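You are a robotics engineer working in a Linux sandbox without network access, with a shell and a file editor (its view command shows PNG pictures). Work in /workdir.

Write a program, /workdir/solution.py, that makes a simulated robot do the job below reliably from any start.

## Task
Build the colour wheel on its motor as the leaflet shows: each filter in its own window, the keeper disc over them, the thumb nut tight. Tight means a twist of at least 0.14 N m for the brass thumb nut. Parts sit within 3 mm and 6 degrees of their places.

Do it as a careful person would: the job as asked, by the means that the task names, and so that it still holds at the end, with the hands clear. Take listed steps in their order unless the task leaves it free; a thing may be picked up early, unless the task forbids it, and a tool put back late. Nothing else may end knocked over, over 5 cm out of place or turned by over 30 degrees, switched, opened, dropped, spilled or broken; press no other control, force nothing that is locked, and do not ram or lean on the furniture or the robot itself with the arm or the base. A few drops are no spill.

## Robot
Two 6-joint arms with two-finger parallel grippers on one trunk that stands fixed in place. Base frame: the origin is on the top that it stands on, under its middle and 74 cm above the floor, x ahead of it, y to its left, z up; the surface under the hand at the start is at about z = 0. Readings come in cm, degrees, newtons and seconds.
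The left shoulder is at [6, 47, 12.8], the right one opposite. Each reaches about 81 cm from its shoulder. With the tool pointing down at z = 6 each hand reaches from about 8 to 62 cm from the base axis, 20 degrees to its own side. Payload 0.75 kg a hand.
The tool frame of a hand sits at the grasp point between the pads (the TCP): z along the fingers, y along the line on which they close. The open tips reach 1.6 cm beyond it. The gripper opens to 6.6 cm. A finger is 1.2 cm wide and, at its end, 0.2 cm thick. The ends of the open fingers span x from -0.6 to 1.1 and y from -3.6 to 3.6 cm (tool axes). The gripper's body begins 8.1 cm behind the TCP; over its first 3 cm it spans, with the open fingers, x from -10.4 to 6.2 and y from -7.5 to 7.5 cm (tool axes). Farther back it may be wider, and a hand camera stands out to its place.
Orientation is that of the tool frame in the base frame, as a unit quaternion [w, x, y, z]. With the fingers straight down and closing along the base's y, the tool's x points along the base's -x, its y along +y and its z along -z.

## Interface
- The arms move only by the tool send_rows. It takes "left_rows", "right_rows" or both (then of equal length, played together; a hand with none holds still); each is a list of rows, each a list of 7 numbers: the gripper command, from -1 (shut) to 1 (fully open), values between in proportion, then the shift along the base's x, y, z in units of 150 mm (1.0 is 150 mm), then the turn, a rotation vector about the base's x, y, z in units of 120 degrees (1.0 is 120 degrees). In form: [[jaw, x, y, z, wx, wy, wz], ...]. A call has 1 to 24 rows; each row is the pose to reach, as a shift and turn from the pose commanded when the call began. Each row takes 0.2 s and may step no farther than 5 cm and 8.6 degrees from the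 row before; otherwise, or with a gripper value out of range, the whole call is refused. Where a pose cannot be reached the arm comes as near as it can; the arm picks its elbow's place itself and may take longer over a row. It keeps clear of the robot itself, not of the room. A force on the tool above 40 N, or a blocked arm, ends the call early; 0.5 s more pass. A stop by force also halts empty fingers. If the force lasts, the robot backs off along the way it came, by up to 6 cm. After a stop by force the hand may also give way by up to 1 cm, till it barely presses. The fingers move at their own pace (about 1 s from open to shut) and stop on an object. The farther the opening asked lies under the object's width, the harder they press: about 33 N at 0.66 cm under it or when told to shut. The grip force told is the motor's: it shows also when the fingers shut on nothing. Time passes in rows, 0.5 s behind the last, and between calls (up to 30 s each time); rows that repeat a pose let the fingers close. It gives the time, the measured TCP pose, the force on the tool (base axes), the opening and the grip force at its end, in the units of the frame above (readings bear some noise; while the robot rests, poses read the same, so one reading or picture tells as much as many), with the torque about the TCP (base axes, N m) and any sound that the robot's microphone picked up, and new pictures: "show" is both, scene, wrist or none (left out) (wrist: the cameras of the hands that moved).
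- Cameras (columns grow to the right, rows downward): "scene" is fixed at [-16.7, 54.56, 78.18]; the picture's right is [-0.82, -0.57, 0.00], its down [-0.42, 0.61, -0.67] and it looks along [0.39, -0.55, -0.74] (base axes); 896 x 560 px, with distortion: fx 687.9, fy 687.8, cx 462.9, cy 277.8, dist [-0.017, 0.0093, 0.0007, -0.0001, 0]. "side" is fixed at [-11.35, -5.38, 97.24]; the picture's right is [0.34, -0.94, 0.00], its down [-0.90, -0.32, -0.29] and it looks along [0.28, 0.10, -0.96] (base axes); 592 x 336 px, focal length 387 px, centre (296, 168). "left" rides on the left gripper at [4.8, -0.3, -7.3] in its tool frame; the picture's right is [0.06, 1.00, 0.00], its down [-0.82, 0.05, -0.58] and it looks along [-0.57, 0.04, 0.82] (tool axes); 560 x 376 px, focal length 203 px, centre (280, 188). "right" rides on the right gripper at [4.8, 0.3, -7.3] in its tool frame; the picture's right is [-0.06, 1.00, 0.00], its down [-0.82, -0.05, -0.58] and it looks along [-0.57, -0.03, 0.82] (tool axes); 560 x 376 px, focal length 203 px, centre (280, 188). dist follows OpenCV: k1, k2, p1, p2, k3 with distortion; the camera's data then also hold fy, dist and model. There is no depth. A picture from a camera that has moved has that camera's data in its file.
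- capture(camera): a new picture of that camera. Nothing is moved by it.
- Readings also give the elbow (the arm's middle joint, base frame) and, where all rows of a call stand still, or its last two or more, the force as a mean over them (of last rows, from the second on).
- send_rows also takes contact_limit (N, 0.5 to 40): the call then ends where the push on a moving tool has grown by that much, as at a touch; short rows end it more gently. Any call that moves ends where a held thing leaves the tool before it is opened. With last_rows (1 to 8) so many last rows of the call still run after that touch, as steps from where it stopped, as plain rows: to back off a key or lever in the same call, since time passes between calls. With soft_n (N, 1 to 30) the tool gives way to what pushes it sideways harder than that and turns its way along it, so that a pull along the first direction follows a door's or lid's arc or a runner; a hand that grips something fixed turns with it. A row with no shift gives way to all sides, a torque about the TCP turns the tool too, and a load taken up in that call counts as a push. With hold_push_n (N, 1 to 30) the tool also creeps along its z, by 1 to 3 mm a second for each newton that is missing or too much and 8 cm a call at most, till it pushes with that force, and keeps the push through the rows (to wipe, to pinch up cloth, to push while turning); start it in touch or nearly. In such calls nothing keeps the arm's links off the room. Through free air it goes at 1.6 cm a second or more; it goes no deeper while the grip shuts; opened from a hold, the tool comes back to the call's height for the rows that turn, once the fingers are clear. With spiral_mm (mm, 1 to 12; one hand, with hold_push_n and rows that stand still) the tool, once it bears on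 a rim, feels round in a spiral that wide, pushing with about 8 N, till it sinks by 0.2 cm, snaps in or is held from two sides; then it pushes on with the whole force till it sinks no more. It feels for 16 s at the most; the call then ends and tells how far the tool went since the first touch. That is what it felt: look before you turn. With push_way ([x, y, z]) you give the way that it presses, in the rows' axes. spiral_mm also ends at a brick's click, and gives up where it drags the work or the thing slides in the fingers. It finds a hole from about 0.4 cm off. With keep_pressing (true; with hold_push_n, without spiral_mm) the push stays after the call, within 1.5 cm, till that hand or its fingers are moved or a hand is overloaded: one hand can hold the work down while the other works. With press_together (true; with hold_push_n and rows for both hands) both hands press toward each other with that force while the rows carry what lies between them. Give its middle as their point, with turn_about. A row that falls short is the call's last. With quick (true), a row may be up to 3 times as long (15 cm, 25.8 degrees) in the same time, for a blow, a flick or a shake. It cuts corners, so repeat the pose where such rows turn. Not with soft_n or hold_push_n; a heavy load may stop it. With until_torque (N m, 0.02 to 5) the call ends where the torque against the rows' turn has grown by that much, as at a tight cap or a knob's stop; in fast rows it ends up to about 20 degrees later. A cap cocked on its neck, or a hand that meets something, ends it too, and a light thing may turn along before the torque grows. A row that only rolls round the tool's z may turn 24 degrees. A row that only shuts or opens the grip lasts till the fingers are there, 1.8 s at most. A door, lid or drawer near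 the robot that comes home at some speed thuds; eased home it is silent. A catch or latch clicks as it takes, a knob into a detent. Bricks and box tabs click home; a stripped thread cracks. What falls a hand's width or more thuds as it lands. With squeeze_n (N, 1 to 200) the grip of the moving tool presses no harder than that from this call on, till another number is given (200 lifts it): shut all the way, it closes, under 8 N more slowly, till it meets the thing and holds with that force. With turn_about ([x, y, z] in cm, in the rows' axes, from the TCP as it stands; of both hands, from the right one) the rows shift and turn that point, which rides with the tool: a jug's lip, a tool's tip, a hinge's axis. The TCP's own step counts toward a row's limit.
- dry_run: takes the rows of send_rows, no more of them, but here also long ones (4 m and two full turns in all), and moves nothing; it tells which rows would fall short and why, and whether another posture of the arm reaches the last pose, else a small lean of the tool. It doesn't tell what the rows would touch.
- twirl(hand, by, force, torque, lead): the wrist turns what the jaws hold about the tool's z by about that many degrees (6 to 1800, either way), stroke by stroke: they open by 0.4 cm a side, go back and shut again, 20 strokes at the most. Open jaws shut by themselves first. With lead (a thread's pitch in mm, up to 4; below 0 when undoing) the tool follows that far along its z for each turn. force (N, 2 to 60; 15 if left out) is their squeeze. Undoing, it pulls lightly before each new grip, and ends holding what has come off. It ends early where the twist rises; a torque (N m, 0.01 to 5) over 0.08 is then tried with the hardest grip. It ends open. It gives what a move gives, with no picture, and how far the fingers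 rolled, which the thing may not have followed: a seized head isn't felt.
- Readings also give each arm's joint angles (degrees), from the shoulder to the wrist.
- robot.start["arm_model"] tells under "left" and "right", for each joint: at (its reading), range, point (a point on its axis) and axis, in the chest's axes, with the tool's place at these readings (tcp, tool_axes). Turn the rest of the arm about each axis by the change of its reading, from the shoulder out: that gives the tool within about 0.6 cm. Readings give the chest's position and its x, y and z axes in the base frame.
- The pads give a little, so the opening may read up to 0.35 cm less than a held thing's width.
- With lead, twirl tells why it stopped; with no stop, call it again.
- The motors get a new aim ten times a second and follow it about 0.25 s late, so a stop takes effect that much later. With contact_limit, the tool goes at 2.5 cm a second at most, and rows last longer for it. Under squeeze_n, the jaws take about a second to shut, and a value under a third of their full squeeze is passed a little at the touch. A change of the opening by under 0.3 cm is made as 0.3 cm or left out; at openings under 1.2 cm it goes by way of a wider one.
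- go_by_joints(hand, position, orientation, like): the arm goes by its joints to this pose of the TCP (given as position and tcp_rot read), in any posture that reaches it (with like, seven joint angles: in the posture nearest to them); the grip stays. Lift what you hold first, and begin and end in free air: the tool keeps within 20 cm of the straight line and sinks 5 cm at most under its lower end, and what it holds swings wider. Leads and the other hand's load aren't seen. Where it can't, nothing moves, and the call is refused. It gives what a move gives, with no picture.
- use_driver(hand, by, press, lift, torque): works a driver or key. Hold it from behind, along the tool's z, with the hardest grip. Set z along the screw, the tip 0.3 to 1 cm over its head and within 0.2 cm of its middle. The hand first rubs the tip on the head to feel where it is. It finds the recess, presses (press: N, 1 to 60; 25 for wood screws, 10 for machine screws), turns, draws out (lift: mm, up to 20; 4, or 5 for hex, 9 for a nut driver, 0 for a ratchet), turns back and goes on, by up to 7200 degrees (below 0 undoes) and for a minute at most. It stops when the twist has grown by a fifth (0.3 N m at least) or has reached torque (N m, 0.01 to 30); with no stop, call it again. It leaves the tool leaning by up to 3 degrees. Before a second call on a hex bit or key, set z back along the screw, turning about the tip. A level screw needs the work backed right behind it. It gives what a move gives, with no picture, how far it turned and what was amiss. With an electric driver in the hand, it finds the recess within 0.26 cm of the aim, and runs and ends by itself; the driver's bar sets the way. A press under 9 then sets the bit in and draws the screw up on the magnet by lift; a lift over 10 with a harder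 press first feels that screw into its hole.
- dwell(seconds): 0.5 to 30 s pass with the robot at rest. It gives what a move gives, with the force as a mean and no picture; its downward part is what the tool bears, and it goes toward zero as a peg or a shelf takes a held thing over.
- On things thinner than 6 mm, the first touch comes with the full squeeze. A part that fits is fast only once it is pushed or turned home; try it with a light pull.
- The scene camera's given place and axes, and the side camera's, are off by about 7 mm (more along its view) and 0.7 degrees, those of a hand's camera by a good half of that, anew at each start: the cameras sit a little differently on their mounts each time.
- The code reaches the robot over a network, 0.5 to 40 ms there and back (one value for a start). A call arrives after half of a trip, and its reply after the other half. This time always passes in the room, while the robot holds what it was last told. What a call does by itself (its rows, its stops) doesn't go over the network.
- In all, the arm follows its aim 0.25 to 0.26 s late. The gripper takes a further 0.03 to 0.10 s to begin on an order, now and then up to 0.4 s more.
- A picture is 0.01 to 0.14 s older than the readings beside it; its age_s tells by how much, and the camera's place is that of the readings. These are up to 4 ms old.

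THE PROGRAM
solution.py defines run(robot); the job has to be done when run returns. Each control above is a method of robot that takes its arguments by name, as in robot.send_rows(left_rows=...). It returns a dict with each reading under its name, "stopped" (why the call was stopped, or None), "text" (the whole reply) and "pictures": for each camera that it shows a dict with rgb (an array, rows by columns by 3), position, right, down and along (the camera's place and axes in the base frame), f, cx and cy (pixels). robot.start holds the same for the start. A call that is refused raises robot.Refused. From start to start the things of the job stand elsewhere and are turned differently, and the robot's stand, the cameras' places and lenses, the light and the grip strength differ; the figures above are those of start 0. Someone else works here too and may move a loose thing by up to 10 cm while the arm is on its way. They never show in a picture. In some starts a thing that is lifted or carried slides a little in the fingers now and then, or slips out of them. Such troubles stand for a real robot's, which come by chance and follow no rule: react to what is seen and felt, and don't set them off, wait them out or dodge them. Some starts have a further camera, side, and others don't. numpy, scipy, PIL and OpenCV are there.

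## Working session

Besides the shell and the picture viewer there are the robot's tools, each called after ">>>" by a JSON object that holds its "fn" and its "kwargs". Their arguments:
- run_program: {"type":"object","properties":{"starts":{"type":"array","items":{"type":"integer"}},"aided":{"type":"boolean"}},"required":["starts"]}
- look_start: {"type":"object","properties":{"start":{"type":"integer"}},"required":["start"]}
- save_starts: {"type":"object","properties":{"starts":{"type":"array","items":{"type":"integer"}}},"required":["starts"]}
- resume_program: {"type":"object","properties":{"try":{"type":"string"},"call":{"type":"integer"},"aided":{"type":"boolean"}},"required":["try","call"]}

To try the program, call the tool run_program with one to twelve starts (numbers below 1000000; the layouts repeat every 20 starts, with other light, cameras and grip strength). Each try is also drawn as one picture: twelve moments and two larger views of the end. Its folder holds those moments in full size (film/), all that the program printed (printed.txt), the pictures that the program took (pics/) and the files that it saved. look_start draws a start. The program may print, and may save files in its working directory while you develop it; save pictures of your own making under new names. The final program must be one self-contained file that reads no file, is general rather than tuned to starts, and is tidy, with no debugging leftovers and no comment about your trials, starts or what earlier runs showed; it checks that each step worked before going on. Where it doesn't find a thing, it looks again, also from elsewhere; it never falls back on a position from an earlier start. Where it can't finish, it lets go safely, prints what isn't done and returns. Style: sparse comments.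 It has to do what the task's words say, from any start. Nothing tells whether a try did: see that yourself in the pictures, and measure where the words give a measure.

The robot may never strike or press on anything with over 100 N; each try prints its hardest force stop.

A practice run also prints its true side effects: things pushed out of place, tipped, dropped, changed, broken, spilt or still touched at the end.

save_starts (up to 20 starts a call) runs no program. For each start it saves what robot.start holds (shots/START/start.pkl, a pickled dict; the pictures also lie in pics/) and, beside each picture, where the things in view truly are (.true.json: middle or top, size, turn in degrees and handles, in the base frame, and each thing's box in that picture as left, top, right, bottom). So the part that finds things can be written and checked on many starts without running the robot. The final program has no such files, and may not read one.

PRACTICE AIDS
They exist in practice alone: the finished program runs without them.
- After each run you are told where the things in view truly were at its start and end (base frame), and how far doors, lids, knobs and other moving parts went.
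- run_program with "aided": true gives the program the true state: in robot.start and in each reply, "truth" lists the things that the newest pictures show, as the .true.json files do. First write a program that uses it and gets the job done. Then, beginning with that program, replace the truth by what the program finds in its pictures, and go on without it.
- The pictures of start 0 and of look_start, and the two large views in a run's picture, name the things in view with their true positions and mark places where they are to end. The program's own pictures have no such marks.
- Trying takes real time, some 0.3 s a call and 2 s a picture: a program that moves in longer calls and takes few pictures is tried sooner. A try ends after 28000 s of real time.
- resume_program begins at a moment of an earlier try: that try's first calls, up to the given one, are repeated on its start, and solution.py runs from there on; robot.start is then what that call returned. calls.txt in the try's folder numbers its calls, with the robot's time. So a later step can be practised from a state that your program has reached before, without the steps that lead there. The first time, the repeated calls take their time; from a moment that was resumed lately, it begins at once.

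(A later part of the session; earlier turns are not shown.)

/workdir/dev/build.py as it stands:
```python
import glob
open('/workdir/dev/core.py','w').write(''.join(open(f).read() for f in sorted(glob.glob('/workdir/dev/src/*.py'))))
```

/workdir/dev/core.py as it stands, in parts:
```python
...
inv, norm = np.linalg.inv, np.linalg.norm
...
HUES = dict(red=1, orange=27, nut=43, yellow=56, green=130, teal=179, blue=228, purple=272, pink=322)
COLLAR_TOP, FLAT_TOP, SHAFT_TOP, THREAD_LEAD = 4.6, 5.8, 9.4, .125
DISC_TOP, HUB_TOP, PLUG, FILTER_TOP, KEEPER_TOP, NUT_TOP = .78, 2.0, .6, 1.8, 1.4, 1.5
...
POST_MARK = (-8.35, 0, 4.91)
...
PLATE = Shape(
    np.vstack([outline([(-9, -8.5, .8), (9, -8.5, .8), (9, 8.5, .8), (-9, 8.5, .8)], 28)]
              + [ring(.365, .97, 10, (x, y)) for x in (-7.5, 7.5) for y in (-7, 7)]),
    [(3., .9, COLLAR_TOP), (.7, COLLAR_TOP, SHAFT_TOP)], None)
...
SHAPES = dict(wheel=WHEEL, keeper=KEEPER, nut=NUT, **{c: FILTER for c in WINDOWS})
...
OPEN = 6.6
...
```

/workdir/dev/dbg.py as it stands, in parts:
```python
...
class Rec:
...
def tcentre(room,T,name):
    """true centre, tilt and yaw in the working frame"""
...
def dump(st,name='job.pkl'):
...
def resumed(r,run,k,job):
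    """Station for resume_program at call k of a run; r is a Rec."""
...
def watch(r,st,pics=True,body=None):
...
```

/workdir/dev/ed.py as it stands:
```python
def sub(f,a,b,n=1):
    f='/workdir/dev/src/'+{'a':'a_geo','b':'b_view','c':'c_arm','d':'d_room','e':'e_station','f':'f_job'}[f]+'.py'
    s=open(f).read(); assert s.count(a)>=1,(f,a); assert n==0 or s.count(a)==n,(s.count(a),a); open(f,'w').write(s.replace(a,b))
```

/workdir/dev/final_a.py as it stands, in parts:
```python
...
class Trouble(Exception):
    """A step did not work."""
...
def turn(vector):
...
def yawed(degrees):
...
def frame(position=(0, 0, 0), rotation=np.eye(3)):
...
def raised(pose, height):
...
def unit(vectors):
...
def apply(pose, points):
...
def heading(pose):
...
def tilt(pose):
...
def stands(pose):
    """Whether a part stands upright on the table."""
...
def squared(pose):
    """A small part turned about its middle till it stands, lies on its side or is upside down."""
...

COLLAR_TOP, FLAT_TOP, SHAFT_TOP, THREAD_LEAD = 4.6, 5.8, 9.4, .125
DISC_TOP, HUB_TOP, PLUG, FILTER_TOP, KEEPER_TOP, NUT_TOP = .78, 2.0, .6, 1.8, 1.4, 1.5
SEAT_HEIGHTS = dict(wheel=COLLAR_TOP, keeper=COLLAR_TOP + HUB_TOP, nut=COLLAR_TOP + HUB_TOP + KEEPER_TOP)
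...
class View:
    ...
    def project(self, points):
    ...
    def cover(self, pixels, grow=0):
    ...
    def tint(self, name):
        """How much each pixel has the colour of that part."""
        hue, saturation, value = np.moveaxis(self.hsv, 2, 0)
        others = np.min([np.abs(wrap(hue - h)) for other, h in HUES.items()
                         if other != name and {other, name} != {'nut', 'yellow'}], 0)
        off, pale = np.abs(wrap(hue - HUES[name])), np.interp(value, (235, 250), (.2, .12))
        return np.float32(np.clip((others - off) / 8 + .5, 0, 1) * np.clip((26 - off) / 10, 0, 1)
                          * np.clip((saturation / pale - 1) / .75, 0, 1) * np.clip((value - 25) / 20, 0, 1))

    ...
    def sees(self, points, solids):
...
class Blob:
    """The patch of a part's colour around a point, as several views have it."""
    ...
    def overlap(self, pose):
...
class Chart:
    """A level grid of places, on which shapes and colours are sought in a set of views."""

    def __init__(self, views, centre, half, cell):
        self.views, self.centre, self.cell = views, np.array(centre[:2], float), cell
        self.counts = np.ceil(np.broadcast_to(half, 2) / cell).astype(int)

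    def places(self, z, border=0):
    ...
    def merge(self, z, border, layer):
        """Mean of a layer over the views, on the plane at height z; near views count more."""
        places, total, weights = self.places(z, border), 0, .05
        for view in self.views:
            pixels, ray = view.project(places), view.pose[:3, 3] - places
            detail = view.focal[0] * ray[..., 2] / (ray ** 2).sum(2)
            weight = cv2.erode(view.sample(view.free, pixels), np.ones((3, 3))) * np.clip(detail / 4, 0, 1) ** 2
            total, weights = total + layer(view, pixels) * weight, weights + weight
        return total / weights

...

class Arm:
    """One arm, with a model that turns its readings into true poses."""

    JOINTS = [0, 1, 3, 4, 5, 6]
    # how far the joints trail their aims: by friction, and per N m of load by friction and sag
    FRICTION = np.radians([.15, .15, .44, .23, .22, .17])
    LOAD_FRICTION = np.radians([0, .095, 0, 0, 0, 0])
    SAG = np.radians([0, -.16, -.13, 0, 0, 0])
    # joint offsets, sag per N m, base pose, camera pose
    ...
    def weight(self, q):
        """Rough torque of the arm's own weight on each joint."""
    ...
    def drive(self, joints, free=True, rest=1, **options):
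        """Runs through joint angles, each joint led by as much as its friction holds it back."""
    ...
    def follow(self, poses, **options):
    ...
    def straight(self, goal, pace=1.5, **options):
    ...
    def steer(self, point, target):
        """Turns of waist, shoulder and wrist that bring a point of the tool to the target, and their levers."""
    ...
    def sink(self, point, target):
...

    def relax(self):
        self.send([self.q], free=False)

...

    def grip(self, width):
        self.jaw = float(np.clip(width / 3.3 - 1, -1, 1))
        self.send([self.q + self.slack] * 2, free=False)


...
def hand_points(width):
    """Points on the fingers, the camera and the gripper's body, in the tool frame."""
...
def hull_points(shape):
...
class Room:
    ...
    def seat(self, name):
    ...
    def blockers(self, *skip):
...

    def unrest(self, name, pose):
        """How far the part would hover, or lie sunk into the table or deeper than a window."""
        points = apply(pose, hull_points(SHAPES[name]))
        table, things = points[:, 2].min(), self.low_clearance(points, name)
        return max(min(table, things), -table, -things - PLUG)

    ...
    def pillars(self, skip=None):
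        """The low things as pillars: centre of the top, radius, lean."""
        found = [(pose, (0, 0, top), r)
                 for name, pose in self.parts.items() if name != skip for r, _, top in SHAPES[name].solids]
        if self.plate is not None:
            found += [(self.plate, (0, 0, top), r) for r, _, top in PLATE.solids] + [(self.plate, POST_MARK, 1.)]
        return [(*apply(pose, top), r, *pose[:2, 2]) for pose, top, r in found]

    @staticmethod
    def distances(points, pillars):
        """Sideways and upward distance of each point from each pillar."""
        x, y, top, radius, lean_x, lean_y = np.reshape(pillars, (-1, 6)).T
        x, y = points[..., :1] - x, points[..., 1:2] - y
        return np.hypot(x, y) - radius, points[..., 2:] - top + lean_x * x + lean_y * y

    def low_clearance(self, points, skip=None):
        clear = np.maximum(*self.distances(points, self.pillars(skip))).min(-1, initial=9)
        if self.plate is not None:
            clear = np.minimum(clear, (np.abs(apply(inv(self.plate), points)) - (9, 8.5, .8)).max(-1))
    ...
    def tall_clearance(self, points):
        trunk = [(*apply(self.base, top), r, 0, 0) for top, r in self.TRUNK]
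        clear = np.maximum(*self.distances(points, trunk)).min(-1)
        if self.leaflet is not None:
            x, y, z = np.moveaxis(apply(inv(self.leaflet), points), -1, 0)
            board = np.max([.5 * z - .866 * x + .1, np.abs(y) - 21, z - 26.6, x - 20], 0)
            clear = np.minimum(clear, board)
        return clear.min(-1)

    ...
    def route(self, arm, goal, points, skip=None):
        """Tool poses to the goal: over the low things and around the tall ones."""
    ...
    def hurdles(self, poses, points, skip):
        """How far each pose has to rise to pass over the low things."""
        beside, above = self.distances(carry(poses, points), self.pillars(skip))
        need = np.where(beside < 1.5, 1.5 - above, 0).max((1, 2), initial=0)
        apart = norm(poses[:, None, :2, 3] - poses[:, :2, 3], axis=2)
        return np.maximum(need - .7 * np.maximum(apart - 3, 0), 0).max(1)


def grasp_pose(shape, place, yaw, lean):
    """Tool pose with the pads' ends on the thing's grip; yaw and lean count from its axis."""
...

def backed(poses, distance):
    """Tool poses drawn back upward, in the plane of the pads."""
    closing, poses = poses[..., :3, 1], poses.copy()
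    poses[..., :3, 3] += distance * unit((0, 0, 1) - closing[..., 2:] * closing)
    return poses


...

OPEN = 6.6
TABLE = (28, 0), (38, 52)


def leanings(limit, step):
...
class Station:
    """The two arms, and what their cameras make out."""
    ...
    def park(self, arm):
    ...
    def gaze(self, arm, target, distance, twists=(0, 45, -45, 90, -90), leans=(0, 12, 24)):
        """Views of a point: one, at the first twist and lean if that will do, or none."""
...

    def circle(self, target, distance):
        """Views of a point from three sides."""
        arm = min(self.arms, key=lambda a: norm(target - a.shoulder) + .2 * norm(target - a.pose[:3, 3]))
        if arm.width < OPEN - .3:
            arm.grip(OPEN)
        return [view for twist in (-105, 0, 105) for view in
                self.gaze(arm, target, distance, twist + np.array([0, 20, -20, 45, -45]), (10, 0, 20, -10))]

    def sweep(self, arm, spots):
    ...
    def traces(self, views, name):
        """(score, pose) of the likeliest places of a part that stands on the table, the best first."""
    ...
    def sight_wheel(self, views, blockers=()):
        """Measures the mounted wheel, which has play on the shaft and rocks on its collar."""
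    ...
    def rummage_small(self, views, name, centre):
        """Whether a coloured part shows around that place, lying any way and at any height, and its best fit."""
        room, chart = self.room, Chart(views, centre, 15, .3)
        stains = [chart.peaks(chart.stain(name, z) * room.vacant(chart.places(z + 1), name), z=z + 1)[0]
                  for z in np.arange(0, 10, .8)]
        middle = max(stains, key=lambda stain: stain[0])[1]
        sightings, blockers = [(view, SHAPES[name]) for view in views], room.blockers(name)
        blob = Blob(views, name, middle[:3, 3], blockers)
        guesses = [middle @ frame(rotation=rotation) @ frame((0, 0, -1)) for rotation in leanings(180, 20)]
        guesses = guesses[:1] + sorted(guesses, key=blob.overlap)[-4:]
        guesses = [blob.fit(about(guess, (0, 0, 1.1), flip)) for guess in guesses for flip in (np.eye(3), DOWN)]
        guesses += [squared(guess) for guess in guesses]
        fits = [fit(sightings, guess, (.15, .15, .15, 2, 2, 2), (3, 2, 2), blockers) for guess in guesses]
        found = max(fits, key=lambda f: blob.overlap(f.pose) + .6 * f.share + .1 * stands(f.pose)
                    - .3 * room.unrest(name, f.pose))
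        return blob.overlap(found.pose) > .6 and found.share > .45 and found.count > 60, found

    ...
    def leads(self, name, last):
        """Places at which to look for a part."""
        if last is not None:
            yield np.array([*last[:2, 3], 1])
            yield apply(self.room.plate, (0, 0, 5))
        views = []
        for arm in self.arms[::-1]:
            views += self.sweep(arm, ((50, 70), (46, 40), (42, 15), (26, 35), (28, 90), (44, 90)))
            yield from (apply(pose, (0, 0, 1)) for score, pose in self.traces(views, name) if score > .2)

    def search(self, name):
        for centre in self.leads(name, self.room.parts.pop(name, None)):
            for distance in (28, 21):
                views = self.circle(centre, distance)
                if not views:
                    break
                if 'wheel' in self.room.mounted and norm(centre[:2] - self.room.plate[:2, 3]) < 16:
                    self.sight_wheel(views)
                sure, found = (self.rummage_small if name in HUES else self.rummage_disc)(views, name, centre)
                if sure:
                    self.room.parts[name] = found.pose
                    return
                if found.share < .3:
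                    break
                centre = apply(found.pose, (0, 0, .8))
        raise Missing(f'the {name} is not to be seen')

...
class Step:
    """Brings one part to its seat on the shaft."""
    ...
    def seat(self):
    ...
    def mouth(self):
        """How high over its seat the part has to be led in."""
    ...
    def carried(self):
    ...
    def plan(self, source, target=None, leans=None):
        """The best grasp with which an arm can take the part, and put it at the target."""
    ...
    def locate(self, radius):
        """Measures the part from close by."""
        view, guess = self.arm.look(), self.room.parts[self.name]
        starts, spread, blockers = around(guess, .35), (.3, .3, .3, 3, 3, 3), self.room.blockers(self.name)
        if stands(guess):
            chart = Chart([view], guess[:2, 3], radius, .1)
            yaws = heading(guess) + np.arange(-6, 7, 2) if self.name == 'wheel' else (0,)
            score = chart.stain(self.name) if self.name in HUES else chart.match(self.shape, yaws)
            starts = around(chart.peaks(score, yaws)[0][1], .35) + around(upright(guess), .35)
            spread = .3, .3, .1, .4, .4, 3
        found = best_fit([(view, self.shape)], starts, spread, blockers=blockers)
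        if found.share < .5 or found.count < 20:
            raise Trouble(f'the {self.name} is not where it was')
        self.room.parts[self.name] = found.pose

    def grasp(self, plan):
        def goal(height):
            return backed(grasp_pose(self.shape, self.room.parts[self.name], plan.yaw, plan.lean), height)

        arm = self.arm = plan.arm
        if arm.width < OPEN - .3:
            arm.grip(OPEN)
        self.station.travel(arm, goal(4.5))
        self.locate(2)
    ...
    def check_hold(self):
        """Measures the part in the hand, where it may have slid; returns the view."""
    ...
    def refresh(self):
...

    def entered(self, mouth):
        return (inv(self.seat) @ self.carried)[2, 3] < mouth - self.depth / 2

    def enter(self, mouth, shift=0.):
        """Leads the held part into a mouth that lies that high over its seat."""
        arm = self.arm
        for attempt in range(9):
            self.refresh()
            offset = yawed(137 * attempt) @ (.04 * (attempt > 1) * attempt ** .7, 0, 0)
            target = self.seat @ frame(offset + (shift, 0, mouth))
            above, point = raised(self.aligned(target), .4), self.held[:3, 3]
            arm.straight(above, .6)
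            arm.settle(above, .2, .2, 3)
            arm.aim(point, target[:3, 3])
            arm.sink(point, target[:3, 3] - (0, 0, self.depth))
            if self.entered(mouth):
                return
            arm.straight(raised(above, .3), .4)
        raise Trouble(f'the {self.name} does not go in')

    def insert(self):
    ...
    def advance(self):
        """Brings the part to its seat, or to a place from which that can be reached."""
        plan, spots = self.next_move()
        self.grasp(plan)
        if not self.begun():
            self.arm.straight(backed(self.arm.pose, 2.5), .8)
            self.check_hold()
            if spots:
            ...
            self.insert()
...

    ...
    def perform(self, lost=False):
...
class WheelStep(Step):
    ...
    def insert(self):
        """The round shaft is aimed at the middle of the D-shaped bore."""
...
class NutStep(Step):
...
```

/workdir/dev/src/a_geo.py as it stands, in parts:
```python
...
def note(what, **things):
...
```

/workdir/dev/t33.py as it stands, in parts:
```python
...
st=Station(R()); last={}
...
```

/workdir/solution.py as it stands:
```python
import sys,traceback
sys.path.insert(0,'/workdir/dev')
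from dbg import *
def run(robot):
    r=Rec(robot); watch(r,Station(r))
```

```bash
cd /workdir; python dev/calls.py 028_start119 586 620 | sed 's/jaw//; s/d \[[^]]*\]//' | cut -c1-170; python dev/calls.py 028_start116 455 472 | sed 's/jaw//; s/d \[[^]]*\]//' | cut -c1-170
```

```text
586 r 1  -1.0  rz -0  pos [15.81, 5.26, 10.46] roll -64.3 F [-1.9, -4.2, -0.3] tq -0.03 w 2.48 33.0 
587 r 4  -1.0  rz -0  pos [15.81, 5.26, 10.46] roll -64.2 F [-0.1, -3.0, 9.1] tq -0.01 w 2.48 33.5 
588 r 20  -1.0  rz -143 {'until_torque': 0.1} pos [15.8, 5.26, 10.46] roll -62.1 F [-0.4, -3.2, 0.6] tq -0.26 w 2.48 32.8 STOP
589 r 4  -1.0  rz -2  pos [15.81, 5.27, 10.46] roll -62.1 F [-3.9, -19.3, 0.1] tq -0.01 w 2.48 32.5 
590 r 1  -1.0  rz -2  pos [15.81, 5.27, 10.46] roll -61.8 F [-3.7, -21.3, 0.5] tq 0.26 w 2.48 32.6 
591 r 1  -1.0  rz -2  pos [15.8, 5.28, 10.46] roll -60.0 F [-2.7, -15.2, 3.7] tq 0.27 w 2.48 32.6 
592 r 1  -1.0  rz -2  pos [15.79, 5.29, 10.46] roll -58.1 F [-4.1, -20.6, 0.7] tq 0.29 w 2.48 33.2 
593 r 1  -1.0  rz -2  pos [15.78, 5.3, 10.45] roll -56.2 F [-3.8, -21.5, 0.7] tq 0.32 w 2.48 33.1 
594 r 1  -1.0  rz -2  pos [15.77, 5.34, 10.45] roll -54.2 F [-4.7, -25.3, -0.1] tq 0.25 w 2.48 33.2 
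595 r 1  -1.0  rz -2  pos [15.73, 5.38, 10.45] roll -51.5 F [-3.7, -20.7, -0.5] tq 0.20 w 2.48 33.3 
596 r 1  -1.0  rz -2  pos [15.71, 5.44, 10.45] roll -49.3 F [-3.8, -20.7, 0.2] tq 0.19 w 2.48 33.3 
597 r 1  -1.0  rz -2  pos [15.68, 5.48, 10.45] roll -47.1 F [-3.1, -13.2, 0.3] tq 0.14 w 2.45 33.2 
598 r 1  -1.0  rz -2  pos [15.66, 5.51, 10.44] roll -44.5 F [-3.0, -12.9, 0.7] tq 0.08 w 2.45 33.1 
599 r 1  -1.0  rz -2  pos [15.64, 5.55, 10.43] roll -42.4 F [-1.8, -7.2, 1.0] tq 0.01 w 2.41 33.1 
600 r 1  -1.0  rz -2  pos [15.61, 5.6, 10.45] roll -40.1 F [-0.1, -6.9, 0.3] tq 0.04 w 2.41 33.0 
601 r 1  -1.0  rz -2  pos [15.6, 5.64, 10.45] roll -38.2 F [-4.0, -21.5, 0.3] tq -0.00 w 2.38 33.0 
602 r 1  -1.0  rz 1  pos [15.69, 5.79, 10.46] roll -37.7 F [-2.3, -7.0, -4.5] tq -0.07 w 2.35 33.2 
603 r 2  0.2  rz 0  pos [15.88, 6.28, 11.04] roll -38.0 F [-0.2, -2.7, -4.0] tq -0.02 w 3.88 0.1 
604 r 4  0.2  rz 26  pos [15.6, 6.47, 11.11] roll -64.5 F [1.2, 13.8, 0.8] tq -0.03 w 3.88 0.2 
605 capture right nut [16.1, 5.2, 8.7] -134.0 plate [16.1, 5.2] -89.0
606 r 1  0.2  rz 0  pos [16.06, 6.11, 11.08] roll -65.4 F [-1.0, -4.9, 0.3] tq -0.04 w 3.88 0.0 
607 r 1  0.2  rz -0  pos [15.95, 5.72, 10.85] roll -65.5 F [-1.1, -3.5, 1.3] tq 0.01 w 3.88 0.1 
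608 r 1  0.2  rz -0  pos [16.02, 5.55, 10.47] roll -64.9 F [-3.0, -15.7, -3.7] tq -0.01 w 3.88 0.1 
609 r 1  0.2  rz -0  pos [15.93, 5.53, 10.61] roll -64.8 F [-0.2, -1.5, -1.0] tq 0.03 w 3.88 0.1 
610 r 1  0.2  rz 0  pos [15.92, 5.59, 10.48] roll -65.1 F [1.2, 7.5, 3.3] tq 0.01 w 3.88 0.1 
611 r 1  0.2  rz 0  pos [15.93, 5.62, 10.46] roll -65.1 F [0.5, 3.8, 3.6] tq -0.00 w 3.88 0.1 
612 r 2  -1.0  rz 0  pos [15.85, 5.6, 10.45] roll -65.6 F [1.6, 6.3, 6.2] tq 0.01 w 2.45 33.0 
613 r 1  -1.0  rz 0  pos [15.85, 5.6, 10.45] roll -65.6 F [1.5, 13.7, 4.8] tq -0.02 w 2.45 33.2 
614 r 4  -1.0  rz 0  pos [15.85, 5.6, 10.45] roll -65.6 F [0.3, 1.5, 11.1] tq -0.00 w 2.45 33.7 
615 r 20  -1.0  rz -144 {'until_torque': 0.1} pos [15.78, 5.61, 10.45] roll -64.1 F [0.1, 1.6, 0.0] tq -0.14 w 2.45 32.5 STOP
616 r 4  -1.0  rz -2  pos [15.78, 5.61, 10.45] roll -64.1 F [2.7, 12.3, 0.0] tq 0.06 w 2.45 33.3 
617 r 1  -1.0  rz -2  pos [15.79, 5.56, 10.46] roll -64.0 F [2.4, 7.4, -1.8] tq 0.39 w 2.45 33.1 
618 r 1  -1.0  rz -2  pos [15.8, 5.54, 10.45] roll -62.2 F [0.2, -0.1, -4.7] tq 0.39 w 2.48 33.4 
619 r 1  -1.0  rz 2  pos [15.8, 5.21, 10.47] roll -61.5 F [1.3, 6.0, -8.9] tq 0.02 w 2.48 33.3 
620 r 2  -0.0  rz 0  pos [15.78, 5.22, 10.52] roll -61.5 F [0.6, 3.8, -5.8] tq 0.04 w 3.26 0.0 
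455 l 4  -1.0  rz -0  pos [30.88, 5.2, 10.54] roll 145.5 F [-2.5, 4.7, 7.9] tq -0.04 w 2.32 32.8 
456 l 20  -1.0  rz -140 {'until_torque': 0.1} pos [30.81, 5.33, 10.46] roll 44.0 F [0.8, -0.3, 1.9] tq -0.15 w 2.3 32.8 STOP
457 l 4  -1.0  rz 0  pos [30.8, 5.33, 10.46] roll 44.4 F [-5.2, 10.6, 1.0] tq -0.19 w 2.3 32.8 
458 l 1  -1.0  rz -2  pos [30.81, 5.33, 10.46] roll 44.3 F [-1.3, 1.9, 0.4] tq 0.12 w 2.3 33.4 
459 l 1  -1.0  rz -2  pos [30.81, 5.33, 10.46] roll 42.4 F [-3.9, 5.1, 0.2] tq 0.17 w 2.3 33.2 
460 l 1  -1.0  rz -2  pos [30.81, 5.34, 10.46] roll 40.6 F [-2.3, 5.3, 1.6] tq 0.18 w 2.3 33.3 
461 l 1  -1.0  rz -2  pos [30.81, 5.34, 10.46] roll 38.5 F [-2.5, 3.4, 0.4] tq 0.20 w 2.3 33.5 
462 l 1  -1.0  rz -2  pos [30.82, 5.34, 10.46] roll 36.8 F [-2.0, 4.3, 0.4] tq 0.21 w 2.3 33.0 
463 l 1  -1.0  rz -2  pos [30.82, 5.34, 10.46] roll 34.8 F [-3.6, 4.5, -0.4] tq 0.23 w 2.3 32.8 
464 l 1  -1.0  rz -2  pos [30.83, 5.34, 10.46] roll 32.9 F [-2.9, 4.9, 1.1] tq 0.26 w 2.3 33.1 
465 l 1  -1.0  rz -2  pos [30.83, 5.34, 10.46] roll 31.0 F [-3.9, 4.5, 0.1] tq 0.26 w 2.3 33.1 
466 l 1  -1.0  rz -2  pos [30.84, 5.34, 10.46] roll 29.0 F [-4.7, 5.4, -0.2] tq 0.29 w 2.3 32.9 
467 l 1  -1.0  rz -2  pos [30.84, 5.34, 10.46] roll 27.2 F [-3.8, 6.2, 0.3] tq 0.29 w 2.3 32.9 
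468 l 1  -1.0  rz -2  pos [30.85, 5.34, 10.46] roll 25.0 F [-3.8, 7.8, -0.8] tq 0.32 w 2.3 32.9 
469 l 1  -1.0  rz -2  pos [30.85, 5.34, 10.46] roll 23.5 F [-1.0, 2.4, 0.9] tq 0.41 w 2.3 32.6 
470 l 1  -1.0  rz 4  pos [30.86, 5.34, 10.48] roll 23.6 F [1.4, -3.0, -9.5] tq -0.12 w 2.3 32.9 
471 l 2  -0.0  rz 0  pos [30.86, 5.31, 10.55] roll 24.6 F [1.3, -1.5, -4.3] tq 0.01 w 3.22 0.0 
472 l 5  -0.0  rz 1  pos [30.89, 5.09, 14.5] roll 25.7 F [0.6, -1.3, -3.8] tq -0.03 w 3.22 0.1 
```

```bash
cd /workdir/dev; python - <<'E'
from ed import sub
sub('f','''        def goal(height):
            return backed(grasp_pose(self.shape, self.room.parts[self.name], plan.yaw, plan.lean), height)

        arm = self.arm = plan.arm
''','''        def goal(height):
            return backed(self.room.parts[self.name] @ hold, height)

        place = self.room.parts[self.name]
        hold = inv(place) @ grasp_pose(self.shape, place, plan.yaw, plan.lean)
        arm = self.arm = plan.arm
''')
sub('f','''yaws = heading(guess) + np.arange(-6, 7, 2) if self.name == 'wheel' else (0,)''','''yaws = heading(guess) + (np.arange(-6, 7, 2) if self.name == 'wheel' else np.zeros(1))''')
sub('f','''            if self.entered(mouth):
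                return
''','''            if self.entered(target):
                return
''')
sub('f','''    def entered(self, mouth):
        return (inv(self.seat) @ self.carried)[2, 3] < mouth - self.depth / 2
''','''    def entered(self, mouth):
        return self.carried[2, 3] < mouth[2, 3] - self.depth / 2
''')
sub('f','''    def entered(self, mouth):
        """The wheel gives way to a filter that meets the rim, so the depth is judged by eye."""
        self.refresh()
        note('depth', at=(inv(self.seat) @ self.carried)[:3, 3])
        return super().entered(mouth)
''','''    def sunk(self):
        """The wheel gives way to a filter that meets the rim, so the depth is judged by eye."""
        self.refresh()
        note('depth', at=(inv(self.seat) @ self.carried)[:3, 3])
        return (inv(self.seat) @ self.carried)[2, 3] < PLUG - self.depth / 2

    def entered(self, mouth):
        """A filter on the rim is rubbed round, till the wheel swings up about it."""
        if self.sunk():
            return True
        point, lack = self.held[:3, 3], self.carried[2, 3] - mouth[2, 3] + self.depth
        if lack > .15:
            self.arm.sink(point, self.carried[:3, 3] - (0, 0, lack + .1))
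        self.arm.stir(point, np.array([*self.seat[:2, 3], self.carried[2, 3]]), .15)
        note('stirred', lack=lack, miss=self.carried[:3, 3] - mouth[:3, 3])
        return self.sunk()
''')
sub('c','''    def relax(self):''','''    def stir(self, point, centre, radius):
        spots = [centre + yawed(a) @ (radius, 0, 0) for a in range(0, 720, 45)] + [centre]
        self.drive([self.q + self.steer(point, spot)[0] * (1, 0, 0, 0, 1, 0) for spot in spots], free=False)

    def relax(self):''')
E
python build.py
cat > wrap_r.py <<'E'
import sys,traceback
sys.path.insert(0,'/workdir/dev')
from dbg import *
def run(robot):
    r=Rec(robot); st=resumed(r,'028_start115',409,'job408.pkl')
    def body():
        s=NutStep(st,'nut'); s.arm=st.arms[0]; s.perform(True)
        for a in st.arms: st.park(a)
    watch(r,st,body=body)
E
cp wrap_r.py ../solution.py
```

```text
(no output)
```

>>> {"fn": "resume_program", "kwargs": {"try": "028_start115", "call": 409, "aided": true}}

```text
start 115: the program ran to its end; ended at 910 s after 168 calls; force stops 0; side effects: none; picture: runs/029_start115/film.png
truly, at the start (base frame, cm): filter wheel middle [23.7, 37.8, 1.0], turned 177.0 degrees; red filter middle [51.2, 11.1, 0.9], turned -28.0 degrees; green filter middle [34.4, -15.2, 0.9], turned -114.0 degrees; blue filter middle [8.8, 5.1, 0.9], turned -73.0 degrees; yellow filter middle [49.4, 1.5, 0.9], turned 52.0 degrees; purple filter middle [36.6, -7.3, 0.9], turned -10.0 degrees; orange filter middle [25.8, -20.3, 0.9], turned -47.0 degrees; teal filter middle [18.2, -9.0, 0.9], turned -101.0 degrees; pink filter middle [36.8, -21.8, 0.9], turned -147.0 degrees; keeper disc middle [43.8, 26.8, 0.7], turned 78.0 degrees; brass thumb nut middle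 [44.1, -4.3, 0.8], turned 84.0 degrees; motor plate middle [31.0, 10.0, 4.7], turned -90.0 degrees; colour wheel leaflet middle [65.1, 5.9, 13.3], turned -90.0 degrees
truly, at the end (base frame, cm): filter wheel middle [31.0, 10.0, 5.6], turned -91.0 degrees; red filter middle [26.7, 6.5, 5.6], turned 80.0 degrees; green filter middle [29.9, 4.5, 5.6], turned -119.0 degrees; blue filter middle [33.7, 5.1, 5.6], turned -38.0 degrees; yellow filter middle [36.2, 7.9, 5.6], turned 41.0 degrees; purple filter middle [36.3, 11.7, 5.6], turned 4.0 degrees; orange filter middle [33.9, 14.8, 5.6], turned -5.0 degrees; teal filter middle [30.1, 15.5, 5.6], turned -42.0 degrees; pink filter middle [26.8, 13.7, 5.6], turned -103.0 degrees; keeper disc middle [31.0, 10.0, 7.3], turned 75.0 degrees; brass thumb nut middle [25.8, 4.9, 1.6], turned 32.0 degrees; motor plate middle [31.0, 10.0, 4.7], turned -90.0 degrees
   STOP 23 send_rows stopped in row 10 (left hand): the held thing left the tool; the commanded pose is now the measured one
nut: stopped in row 10 (left hand): the held thing left the tool; the commanded pose is now the measured one
   at 23 true [25.65  6.44  1.6 ] tilt 0
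nut: the nut is not to be seen
   at 85 true [25.65  6.44  1.6 ] tilt 0
nut: the nut is not to be seen
   at 126 true [25.65  6.44  1.6 ] tilt 0
nut: the nut is not to be seen
   at 167 true [25.65  6.44  1.6 ] tilt 0
TROUBLE the nut could not be mounted
calls 169 cpu 29
```

```bash
cd /workdir; cut -c1-200 runs/029_start115/notes.txt | sed 's/change=\[[^]]*\]//' | head -30; ls runs/029_start115 | head -40
```

```text
[9] sight wheel: share 0.71 n 266 at [30.84 11.62  5.59] yaw -0.7 tilt 0.4  TRUE [30.79 11.59  5.6 ] yaw -0 tilt 0
[9] rummage nut: share 0.68 n 175 at [22.75 -2.01  0.57] yaw 0.0 tilt 2.2 overlap=0.87 unrest=0.21 TRUE [22.73 -1.99  0.8 ] yaw 43 tilt 180
[9] plan nut: cost=0.58 yaw=232.5 lean=0.0 arm=left spots=0.0
[15] locate nut: share 0.67 n 56 at [22.53 -1.96  0.55] yaw 0.0 tilt 0.1  TRUE [22.73 -1.99  0.8 ] yaw 43 tilt 180
[17] locate nut: share 0.67 n 56 at [22.5  -2.    0.45] yaw 0.0 tilt 0.3  TRUE [22.73 -1.99  0.8 ] yaw 43 tilt 180
[19] grasp: miss=[ 0.04  0.11 -0.05  0.21  0.34 -0.15]
[22] held nut: share 0.72 n 56 at [22.5  -2.17  2.58] yaw 0.1 tilt 0.2  width=2.34 TRUE [22.73 -2.19  3.  ] yaw 37 tilt 180
[23] trouble nut:  TRUE [25.65  6.44  1.6 ] yaw 123 tilt 0
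[32] sight wheel: share 0.89 n 330 at [30.76 11.61  5.61] yaw -0.7 tilt 0.3  TRUE [30.79 11.59  5.6 ] yaw -0 tilt 0
[32] rummage nut: share 0.00 n 0 at [35.7  16.74  2.85] yaw -102.9 tilt 180.0 overlap=0.0 unrest=1.05 TRUE [25.65  6.44  1.6 ] yaw 123 tilt 0
[39] sight wheel: share 0.89 n 429 at [30.8  11.59  5.56] yaw -0.7 tilt 0.1  TRUE [30.79 11.59  5.6 ] yaw -0 tilt 0
[39] rummage nut: share 0.62 n 5 at [36.89  9.13  4.25] yaw -154.9 tilt 156.6 overlap=0.0 unrest=1.09 TRUE [25.65  6.44  1.6 ] yaw 123 tilt 0
[46] sight wheel: share 0.84 n 246 at [30.77 11.52  5.61] yaw -0.7 tilt 0.3  TRUE [30.79 11.59  5.6 ] yaw -0 tilt 0
[46] rummage nut: share 0.00 n 0 at [34.47 18.44  2.35] yaw -0.0 tilt 0.0 overlap=0.0 unrest=0.33 TRUE [25.65  6.44  1.6 ] yaw 123 tilt 0
[59] seek nut: scores=[0.26 0.25 0.19] at=[40.5 14.9] yaw=0.0 TRUE [25.65  6.44  1.6 ] yaw 123 tilt 0
[66] sight wheel: share 0.83 n 251 at [30.85 11.54  5.58] yaw -0.7 tilt 0.3  TRUE [30.79 11.59  5.6 ] yaw -0 tilt 0
[66] rummage nut: share 0.00 n 0 at [36.31  8.23  3.8 ] yaw 0.1 tilt 168.3 overlap=0.0 unrest=1.46 TRUE [25.65  6.44  1.6 ] yaw 123 tilt 0
[73] sight wheel: share 0.84 n 252 at [30.83 11.52  5.58] yaw -0.7 tilt 0.3  TRUE [30.79 11.59  5.6 ] yaw -0 tilt 0
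[73] rummage nut: share 0.00 n 0 at [36.42  8.55  3.81] yaw -3.3 tilt 160.7 overlap=0.0 unrest=1.39 TRUE [25.65  6.44  1.6 ] yaw 123 tilt 0
[85] seek nut: scores=[-0.03 -0.05 -0.05] at=[39.8  7.9] yaw=0.0 TRUE [25.65  6.44  1.6 ] yaw 123 tilt 0
[85] trouble nut:  TRUE [25.65  6.44  1.6 ] yaw 123 tilt 0
[99] seek nut: scores=[0.25 0.22 0.16] at=[40.6 15.6] yaw=0.0 TRUE [25.65  6.44  1.6 ] yaw 123 tilt 0
[106] sight wheel: share 0.80 n 249 at [30.85 11.51  5.57] yaw -0.8 tilt 0.4  TRUE [30.79 11.59  5.6 ] yaw -0 tilt 0
[106] rummage nut: share 0.00 n 0 at [36.39  8.31  3.81] yaw -2.3 tilt 169.0 overlap=0.0 unrest=1.44 TRUE [25.65  6.44  1.6 ] yaw 123 tilt 0
[113] sight wheel: share 0.85 n 253 at [30.84 11.52  5.58] yaw -0.7 tilt 0.3  TRUE [30.79 11.59  5.6 ] yaw -0 tilt 0
[113] rummage nut: share 0.00 n 0 at [36.42  8.55  3.81] yaw -3.2 tilt 160.6 overlap=0.0 unrest=1.4 TRUE [25.65  6.44  1.6 ] yaw 123 tilt 0
[126] seek nut: scores=[-0.03 -0.05 -0.05] at=[39.9  8. ] yaw=0.0 TRUE [25.65  6.44  1.6 ] yaw 123 tilt 0
[126] trouble nut:  TRUE [25.65  6.44  1.6 ] yaw 123 tilt 0
[140] seek nut: scores=[0.25 0.21 0.19] at=[40.4 14.9] yaw=0.0 TRUE [25.65  6.44  1.6 ] yaw 123 tilt 0
[147] sight wheel: share 0.84 n 263 at [30.82 11.5   5.58] yaw -0.7 tilt 0.4  TRUE [30.79 11.59  5.6 ] yaw -0 tilt 0
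calls.txt
f009_1_sight_wheel.jpg
f009_2a_rummage_nut.jpg
f009_2b_rummage_nut.jpg
f009_2c_rummage_nut.jpg
f015_3_locate_nut.jpg
f017_4_locate_nut.jpg
f022_5_held_nut.jpg
f032_6_sight_wheel.jpg
f032_7a_rummage_nut.jpg
f032_7b_rummage_nut.jpg
f032_7c_rummage_nut.jpg
f039_8_sight_wheel.jpg
f039_9a_rummage_nut.jpg
f039_9b_rummage_nut.jpg
f039_9c_rummage_nut.jpg
f046_10_sight_wheel.jpg
f046_11a_rummage_nut.jpg
f046_11b_rummage_nut.jpg
f046_11c_rummage_nut.jpg
f066_12_sight_wheel.jpg
f066_13a_rummage_nut.jpg
f066_13b_rummage_nut.jpg
f066_13c_rummage_nut.jpg
f073_14_sight_wheel.jpg
f073_15a_rummage_nut.jpg
f073_15b_rummage_nut.jpg
f073_15c_rummage_nut.jpg
f106_16_sight_wheel.jpg
f106_17a_rummage_nut.jpg
f106_17b_rummage_nut.jpg
f106_17c_rummage_nut.jpg
f113_18_sight_wheel.jpg
f113_19a_rummage_nut.jpg
f113_19b_rummage_nut.jpg
f113_19c_rummage_nut.jpg
f147_20_sight_wheel.jpg
f147_21a_rummage_nut.jpg
f147_21b_rummage_nut.jpg
f147_21c_rummage_nut.jpg
```

```bash
cd /workdir/dev; python - <<'E'
from ed import sub
# overhang of the wheel
sub('d','''        """The low things as pillars: centre of the top, radius, lean."""
        found = [(pose, (0, 0, top), r)
                 for name, pose in self.parts.items() if name != skip for r, _, top in SHAPES[name].solids]
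        if self.plate is not None:
            found += [(self.plate, (0, 0, top), r) for r, _, top in PLATE.solids] + [(self.plate, POST_MARK, 1.)]
        return [(*apply(pose, top), r, *pose[:2, 2]) for pose, top, r in found]

    @staticmethod
    def distances(points, pillars):
        """Sideways and upward distance of each point from each pillar."""
        x, y, top, radius, lean_x, lean_y = np.reshape(pillars, (-1, 6)).T
        x, y = points[..., :1] - x, points[..., 1:2] - y
        return np.hypot(x, y) - radius, points[..., 2:] - top + lean_x * x + lean_y * y

    def low_clearance(self, points, skip=None):
        clear = np.maximum(*self.distances(points, self.pillars(skip))).min(-1, initial=9)
''','''        """The low things as pillars: centre of the top, radius, length, lean."""
        found = [(pose, (0, 0, top), r, top - low)
                 for name, pose in self.parts.items() if name != skip for r, low, top in SHAPES[name].solids]
        if self.plate is not None:
            found += [(self.plate, (0, 0, top), r, top) for r, _, top in PLATE.solids] + [(self.plate, POST_MARK, 1, 5)]
        return [(*apply(pose, top), r, length, *pose[:2, 2]) for pose, top, r, length in found]

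    @staticmethod
    def distances(points, pillars):
        """How far each point is beside, above and below each pillar."""
        x, y, top, radius, length, lean_x, lean_y = np.reshape(pillars, (-1, 7)).T
        x, y = points[..., :1] - x, points[..., 1:2] - y
        above = points[..., 2:] - top + lean_x * x + lean_y * y
        return np.hypot(x, y) - radius, above, -above - length

    def low_clearance(self, points, skip=None):
        clear = np.max(self.distances(points, self.pillars(skip)), 0).min(-1, initial=9)
''')
sub('d','''        trunk = [(*apply(self.base, top), r, 0, 0) for top, r in self.TRUNK]
        clear = np.maximum(*self.distances(points, trunk)).min(-1)
''','''        trunk = [(*apply(self.base, top), r, 300, 0, 0) for top, r in self.TRUNK]
        clear = np.max(self.distances(points, trunk), 0).min(-1)
''')
sub('d','''beside, above = self.distances(''','''beside, above, _ = self.distances(''')
sub('d','''def backed(poses, distance):
    """Tool poses drawn back upward, in the plane of the pads."""
    closing, poses = poses[..., :3, 1], poses.copy()
    poses[..., :3, 3] += distance * unit((0, 0, 1) - closing[..., 2:] * closing)
    return poses
''','''def lies_low(poses):
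    return tilt(poses) < 141


def backed(poses, distance):
    """Tool poses drawn back: upward in the plane of the pads, or along the fingers if they lie low."""
    closing, poses = poses[..., :3, 1], poses.copy()
    upward = unit((0, 0, 1) - closing[..., 2:] * closing)
    poses[..., :3, 3] += distance * np.where(lies_low(poses)[..., None], -poses[..., :3, 2], upward)
    return poses
''')
sub('f','''            self.arm.straight(backed(self.arm.pose, 2.5), .8)
            self.check_hold()''','''            self.arm.straight(backed(self.arm.pose, 5 if lies_low(self.arm.pose) else 2.5), .8)
            self.check_hold()''')
# occlusion-aware chart
sub('b','''    def __init__(self, views, centre, half, cell):
        self.views, self.centre, self.cell = views, np.array(centre[:2], float), cell
''','''    def __init__(self, views, centre, half, cell, blockers=()):
        self.views, self.centre, self.cell, self.blockers = views, np.array(centre[:2], float), cell, blockers
''')
sub('b','''            total, weights = total + layer''','''            weight *= view.sees(places.reshape(-1, 3), self.blockers).reshape(weight.shape)
            total, weights = total + layer''')
# search
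sub('e','''    def circle(self, target, distance):
        """Views of a point from three sides."""
        arm = min(self.arms, key=lambda a: norm(target - a.shoulder) + .2 * norm(target - a.pose[:3, 3]))
        if arm.width < OPEN - .3:
            arm.grip(OPEN)
        return [view for twist in (-105, 0, 105) for view in
                self.gaze(arm, target, distance, twist + np.array([0, 20, -20, 45, -45]), (10, 0, 20, -10))]
''','''    def circle(self, target, distance, low=False):
        """Views of a point from three sides; low ones, which reach under the wheel, are taken by both arms."""
        arms = sorted(self.arms, key=lambda a: norm(target - a.shoulder) + .2 * norm(target - a.pose[:3, 3]))
        views, step, leans = [], 60 if low else 105, (40, 32, 24) if low else (10, 0, 20, -10)
        for arm in arms[:1 + low]:
            arm.open()
            for twist in (-step, 0, step):
                views += self.gaze(arm, target, distance, twist + np.array([0, 20, -20, 45, -45]), leans)
        return views
''')
sub('c','''    def grip(self, width):''','''    def open(self):
        if self.width < OPEN - .3:
            self.grip(OPEN)

    def grip(self, width):''')
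sub('f','''        if arm.width < OPEN - .3:
            arm.grip(OPEN)
''','''        arm.open()
''')
sub('e','''OPEN = 6.6
''','')
sub('c','''class Arm:''','''OPEN = 6.6


class Arm:''')
sub('e','''        room, chart = self.room, Chart(views, centre, 15, .3)
''','''        room, blockers = self.room, self.room.blockers(name)
        for view in views:
            for twin in (LOOKALIKES - {name}) & room.parts.keys() if name in LOOKALIKES else ():
                view.cover(view.project(apply(room.parts[twin], hull_points(SHAPES[twin]))), 2)
        chart = Chart(views, centre, 15, .3, blockers)
''')
sub('e','''        sightings, blockers = [(view, SHAPES[name]) for view in views], room.blockers(name)
        blob = Blob(views, name, middle[:3, 3], blockers)
''','''        sightings, blob = [(view, SHAPES[name]) for view in views], Blob(views, name, middle[:3, 3], blockers)
''')
sub('a','''
COLLAR_TOP, FLAT''','''LOOKALIKES = {'nut', 'yellow'}

COLLAR_TOP, FLAT''')
sub('b','''{other, name} != {'nut', 'yellow'}''','''{other, name} != LOOKALIKES''')
sub('e','''        """Places at which to look for a part."""
        if last is not None:
            yield np.array([*last[:2, 3], 1])
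            yield apply(self.room.plate, (0, 0, 5))
        views = []
''','''        """Places at which to look for a part, and whether to look from low down."""
        if last is not None:
            yield np.array([*last[:2, 3], 1]), False
        if name in HUES:
            yield apply(self.room.plate, (0, 0, 2)), True
        views = []
''')
sub('e','''            yield from (apply(pose, (0, 0, 1)) for score, pose in self.traces(views, name) if score > .2)

    def search(self, name):
        for centre in self.leads(name, self.room.parts.pop(name, None)):
            for distance in (28, 21):
                views = self.circle(centre, distance)
                if not views:
                    break
                if 'wheel' in self.room.mounted and norm(centre[:2] - self.room.plate[:2, 3]) < 16:
                    self.sight_wheel(views)
                sure, found = (self.rummage_small if name in HUES else self.rummage_disc)(views, name, centre)
                if sure:
                    self.room.parts[name] = found.pose
                    return
                if found.share < .3:
                    break
                centre = apply(found.pose, (0, 0, .8))
        raise Missing''','''            yield from ((apply(pose, (0, 0, 1)), False) for score, pose in self.traces(views, name) if score > .2)
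        yield apply(self.room.plate, (0, 0, 5)), False

    def search(self, name):
        """Follows up each lead, first from afar and then from close by."""
        rummage, near = (self.rummage_small, 17) if name in HUES else (self.rummage_disc, 23)
        for centre, low in self.leads(name, self.room.parts.pop(name, None)):
            views = []
            for distance in (28, near):
                views += self.circle(centre, distance, low)
                if not views:
                    break
                if 'wheel' in self.room.mounted and norm(centre[:2] - self.room.plate[:2, 3]) < 16:
                    self.sight_wheel(views)
                sure, found = rummage(views, name, centre)
                if sure:
                    self.room.parts[name] = found.pose
                if found.share < .3:
                    break
                centre = apply(found.pose, (0, 0, .8))
                low = self.room.overhung(centre)
            if name in self.room.parts:
                return
        raise Missing''')
sub('d','''    def unrest(self''','''    def overhung(self, point):
        return 'wheel' in self.mounted and point[2] < COLLAR_TOP and norm((point - self.plate[:3, 3])[:2]) < 9

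    def unrest(self''')
E
python build.py
cat > wrap_drop.py <<'E'
import sys,traceback
sys.path.insert(0,'/workdir/dev')
from inject import *
def run(robot):
    r=Rec(robot); st=Station(r); inject(r,st); watch(r,st)
E
cat > inject.py <<'E'
"""practice harness: lets carried parts fall, and records what rummage/locate were given"""
import os,copy,random
from dbg import *
def slim(v):
    w=copy.copy(v); w.__dict__.pop('hsv',None); w.soft=None; return w
def record(r):
    run=os.path.basename(os.getcwd()); os.makedirs('rum',exist_ok=True)
    def wrap_r(old):
        def rummage(s,views,name,centre):
            k=len(r.log)-1
            pickle.dump(dict(kind='rummage',run=run,k=k,views=[slim(v) for v in views],name=name,centre=centre,room=s.room,true=tcentre(s.room,r.truth,name)),open(f'rum/r{k:04d}.pkl','wb'))
            return old(s,views,name,centre)
        return rummage
    Station.rummage_small=wrap_r(Station.rummage_small); Station.rummage_disc=wrap_r(Station.rummage_disc)
def inject(r,st,names=None,late=.5,tumble=.25):
    record(r); rng=random.Random(os.path.basename(os.getcwd())); todo=set(names or SHAPES); old=Step.bring
    inner=r._r.send_rows; flag={}
    class Proxy:
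        def __init__(s,o): s.o=o
        def __getattr__(s,n): return getattr(s.o,n)
        def send_rows(s,**k):
            if flag.pop('open',None):
                for key in k:
                    if key.endswith('rows'):
                        for row in k[key][-4:]: row[0]=.4
            return s.o.send_rows(**k)
    r._r=Proxy(r._r)
    def bring(s,goal):
        if s.name not in todo: return old(s,goal)
        todo.remove(s.name); arm=s.arm
        for other in st.arms:
            if other is not arm and norm(other.pose[:2,3]-other.shoulder[:2])>24: st.park(other)
        poses=s.room.route(arm,goal,np.vstack([hand_points(arm.width),apply(s.held,hull_points(s.shape))]),s.name)
        u=rng.random(); n=len(poses)
        if u<tumble and s.name in HUES:
            arm.follow([frame(arm.pose[:3,3]+(0,0,3*t),arm.pose[:3,:3]@turn((0,-np.radians(t*(52-(180-tilt(arm.pose)))),0))) for t in np.linspace(.1,1,10)])
            arm.grip(4.8); arm.straight(raised(arm.pose,5)); kind='tumble'
        else:
            d=np.array([norm((p@s.held)[:2,3]-s.room.plate[:2,3]) for p in poses])
            k=int(np.argmin(np.abs(d-rng.uniform(6,11)))) if u<tumble+late else rng.randrange(1,n)
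            if k>8: arm.follow(poses[:k-6]); poses,k=poses[k-6:],6
            flag['open']=1; arm.follow(poses[:k+3]); kind='carry'
        arm.grip(0); print('DROP',s.name,kind,end='; '); raise Trouble('dropped')
    Step.bring=bring
E
cat > wrap_r.py <<'E'
import sys,traceback
sys.path.insert(0,'/workdir/dev')
from inject import *
def run(robot):
    r=Rec(robot); st=resumed(r,'028_start115',409,'job408.pkl'); record(r)
    def body():
        s=NutStep(st,'nut'); s.arm=st.arms[0]; s.perform(True)
        for a in st.arms: st.park(a)
    watch(r,st,body=body)
E
cp wrap_r.py ../solution.py; cat t32.py; timeout 300 python t33.py 025_start55 | head -5 | cut -c1-150
```

```text
import sys,glob; sys.path.insert(0,'/workdir/dev')
from dbg import *
def data(kind,runs='*'):
    for f in sorted(glob.glob(f'/workdir/runs/{runs}/rum.pkl')):
        for d in pickle.load(open(f,'rb')):
            if d['kind']==kind:
                for v in d['views']: v.soft=cv2.GaussianBlur(16*np.sqrt(v.rgb.astype(np.float32)+4),(0,0),.7)
                yield d
def crop(v,p,half=3.,size=220):
    u=v.project(np.array(p)); s=half*v.focal[0]/((p-v.pose[:3,3])@v.pose[:3,2]); k=size/2/s
    M=np.array([[k,0,size/2-k*u[0]],[0,k,size/2-k*u[1]]]); return cv2.warpAffine(v.rgb[:,:,::-1],M,(size,size),flags=cv2.INTER_CUBIC),M
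if __name__=='__main__':
    out=[]
    for d in data('rummage'):
        if (d['run'][-2:],d['k']) in (('55',162),('55',194),('55',203),('55',238),('53',365),('53',375)):
            print(d['run'],d['k'],len(d['views']),[np.round(v.pose[:3,3]-d['true'][0]) for v in d['views']])
            out+=([crop(v,d['true'][0])[0] for v in d['views']]+[np.zeros((220,220,3),np.uint8)]*3)[:3]
    cv2.imwrite('/tmp/a.png',np.vstack([np.hstack(out[i:i+6]) for i in range(0,18,6)]))
025_start55 162 blue 3 near SURE iou 0.91 unrest 0.00 sh 0.81 n 261 tilt 2/0 err [-0.05  0.16  0.03] 4.1s
025_start55 194 blue 3 near SURE iou 0.91 unrest 0.17 sh 0.70 n 284 tilt 91/90 err [0.07 0.2  0.18] 4.4s
025_start55 203 blue 3 near SURE iou 0.93 unrest 0.04 sh 0.76 n 286 tilt 90/90 err [0.03 0.16 0.04] 4.5s
025_start55 210 blue 3 far  no   iou 0.84 unrest 2.54 sh 0.35 n 34 tilt 17/90 err [1.92 0.59 2.15] 3.4s
025_start55 217 blue 3 near SURE iou 0.92 unrest 0.08 sh 0.73 n 276 tilt 90/90 err [0.05 0.16 0.08] 4.4s
```

```bash
cd /workdir/dev; python - <<'E'
from ed import sub
sub('e','''        found = max(fits, key=lambda f: blob.overlap(f.pose) + .6 * f.share + .1 * stands(f.pose)
                    - .3 * room.unrest(name, f.pose))
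''','''        found = max(fits, key=lambda f: blob.overlap(f.pose) + .6 * f.share - .3 * room.unrest(name, f.pose)
                    + .1 * (f.pose[2, 3] < 3 and tilt(inv(squared(f.pose)) @ f.pose) < 6))
''')
E
python build.py
```

```text
(no output)
```

>>> {"fn": "resume_program", "kwargs": {"try": "028_start115", "call": 409, "aided": true}}

```text
start 115: the program ran to its end; ended at 1147 s after 259 calls; force stops 0; side effects: none; picture: runs/030_start115/film.png
truly, at the start (base frame, cm): filter wheel middle [23.7, 37.8, 1.0], turned 177.0 degrees; red filter middle [51.2, 11.1, 0.9], turned -28.0 degrees; green filter middle [34.4, -15.2, 0.9], turned -114.0 degrees; blue filter middle [8.8, 5.1, 0.9], turned -73.0 degrees; yellow filter middle [49.4, 1.5, 0.9], turned 52.0 degrees; purple filter middle [36.6, -7.3, 0.9], turned -10.0 degrees; orange filter middle [25.8, -20.3, 0.9], turned -47.0 degrees; teal filter middle [18.2, -9.0, 0.9], turned -101.0 degrees; pink filter middle [36.8, -21.8, 0.9], turned -147.0 degrees; keeper disc middle [43.8, 26.8, 0.7], turned 78.0 degrees; brass thumb nut middle [44.1, -4.3, 0.8], turned 84.0 degrees; motor plate middle [31.0, 10.0, 4.7], turned -90.0 degrees; colour wheel leaflet middle [65.1, 5.9, 13.3], turned -90.0 degrees
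truly, at the end (base frame, cm): filter wheel middle [31.0, 10.0, 5.6], turned -91.0 degrees; red filter middle [26.7, 6.5, 5.6], turned 80.0 degrees; green filter middle [29.9, 4.5, 5.6], turned -120.0 degrees; blue filter middle [33.7, 5.1, 5.6], turned -38.0 degrees; yellow filter middle [36.2, 7.9, 5.6], turned 41.0 degrees; purple filter middle [36.3, 11.7, 5.6], turned 4.0 degrees; orange filter middle [33.9, 14.7, 5.6], turned -5.0 degrees; teal filter middle [30.2, 15.5, 5.6], turned -42.0 degrees; pink filter middle [26.8, 13.7, 5.6], turned -103.0 degrees; keeper disc middle [31.0, 10.0, 7.3], turned 75.0 degrees; brass thumb nut middle [31.0, 10.0, 8.7], turned -80.0 degrees; motor plate middle [31.0, 10.0, 4.7], turned -90.0 degrees
nut: the nut is not where it was
   at 90 true [17.39 -7.95  0.8 ] tilt 0
   STOP 240 send_rows stopped in row 20 (left hand): the torque grew by the amount asked; the commanded pose is now the measured one
calls 260 cpu 70
```

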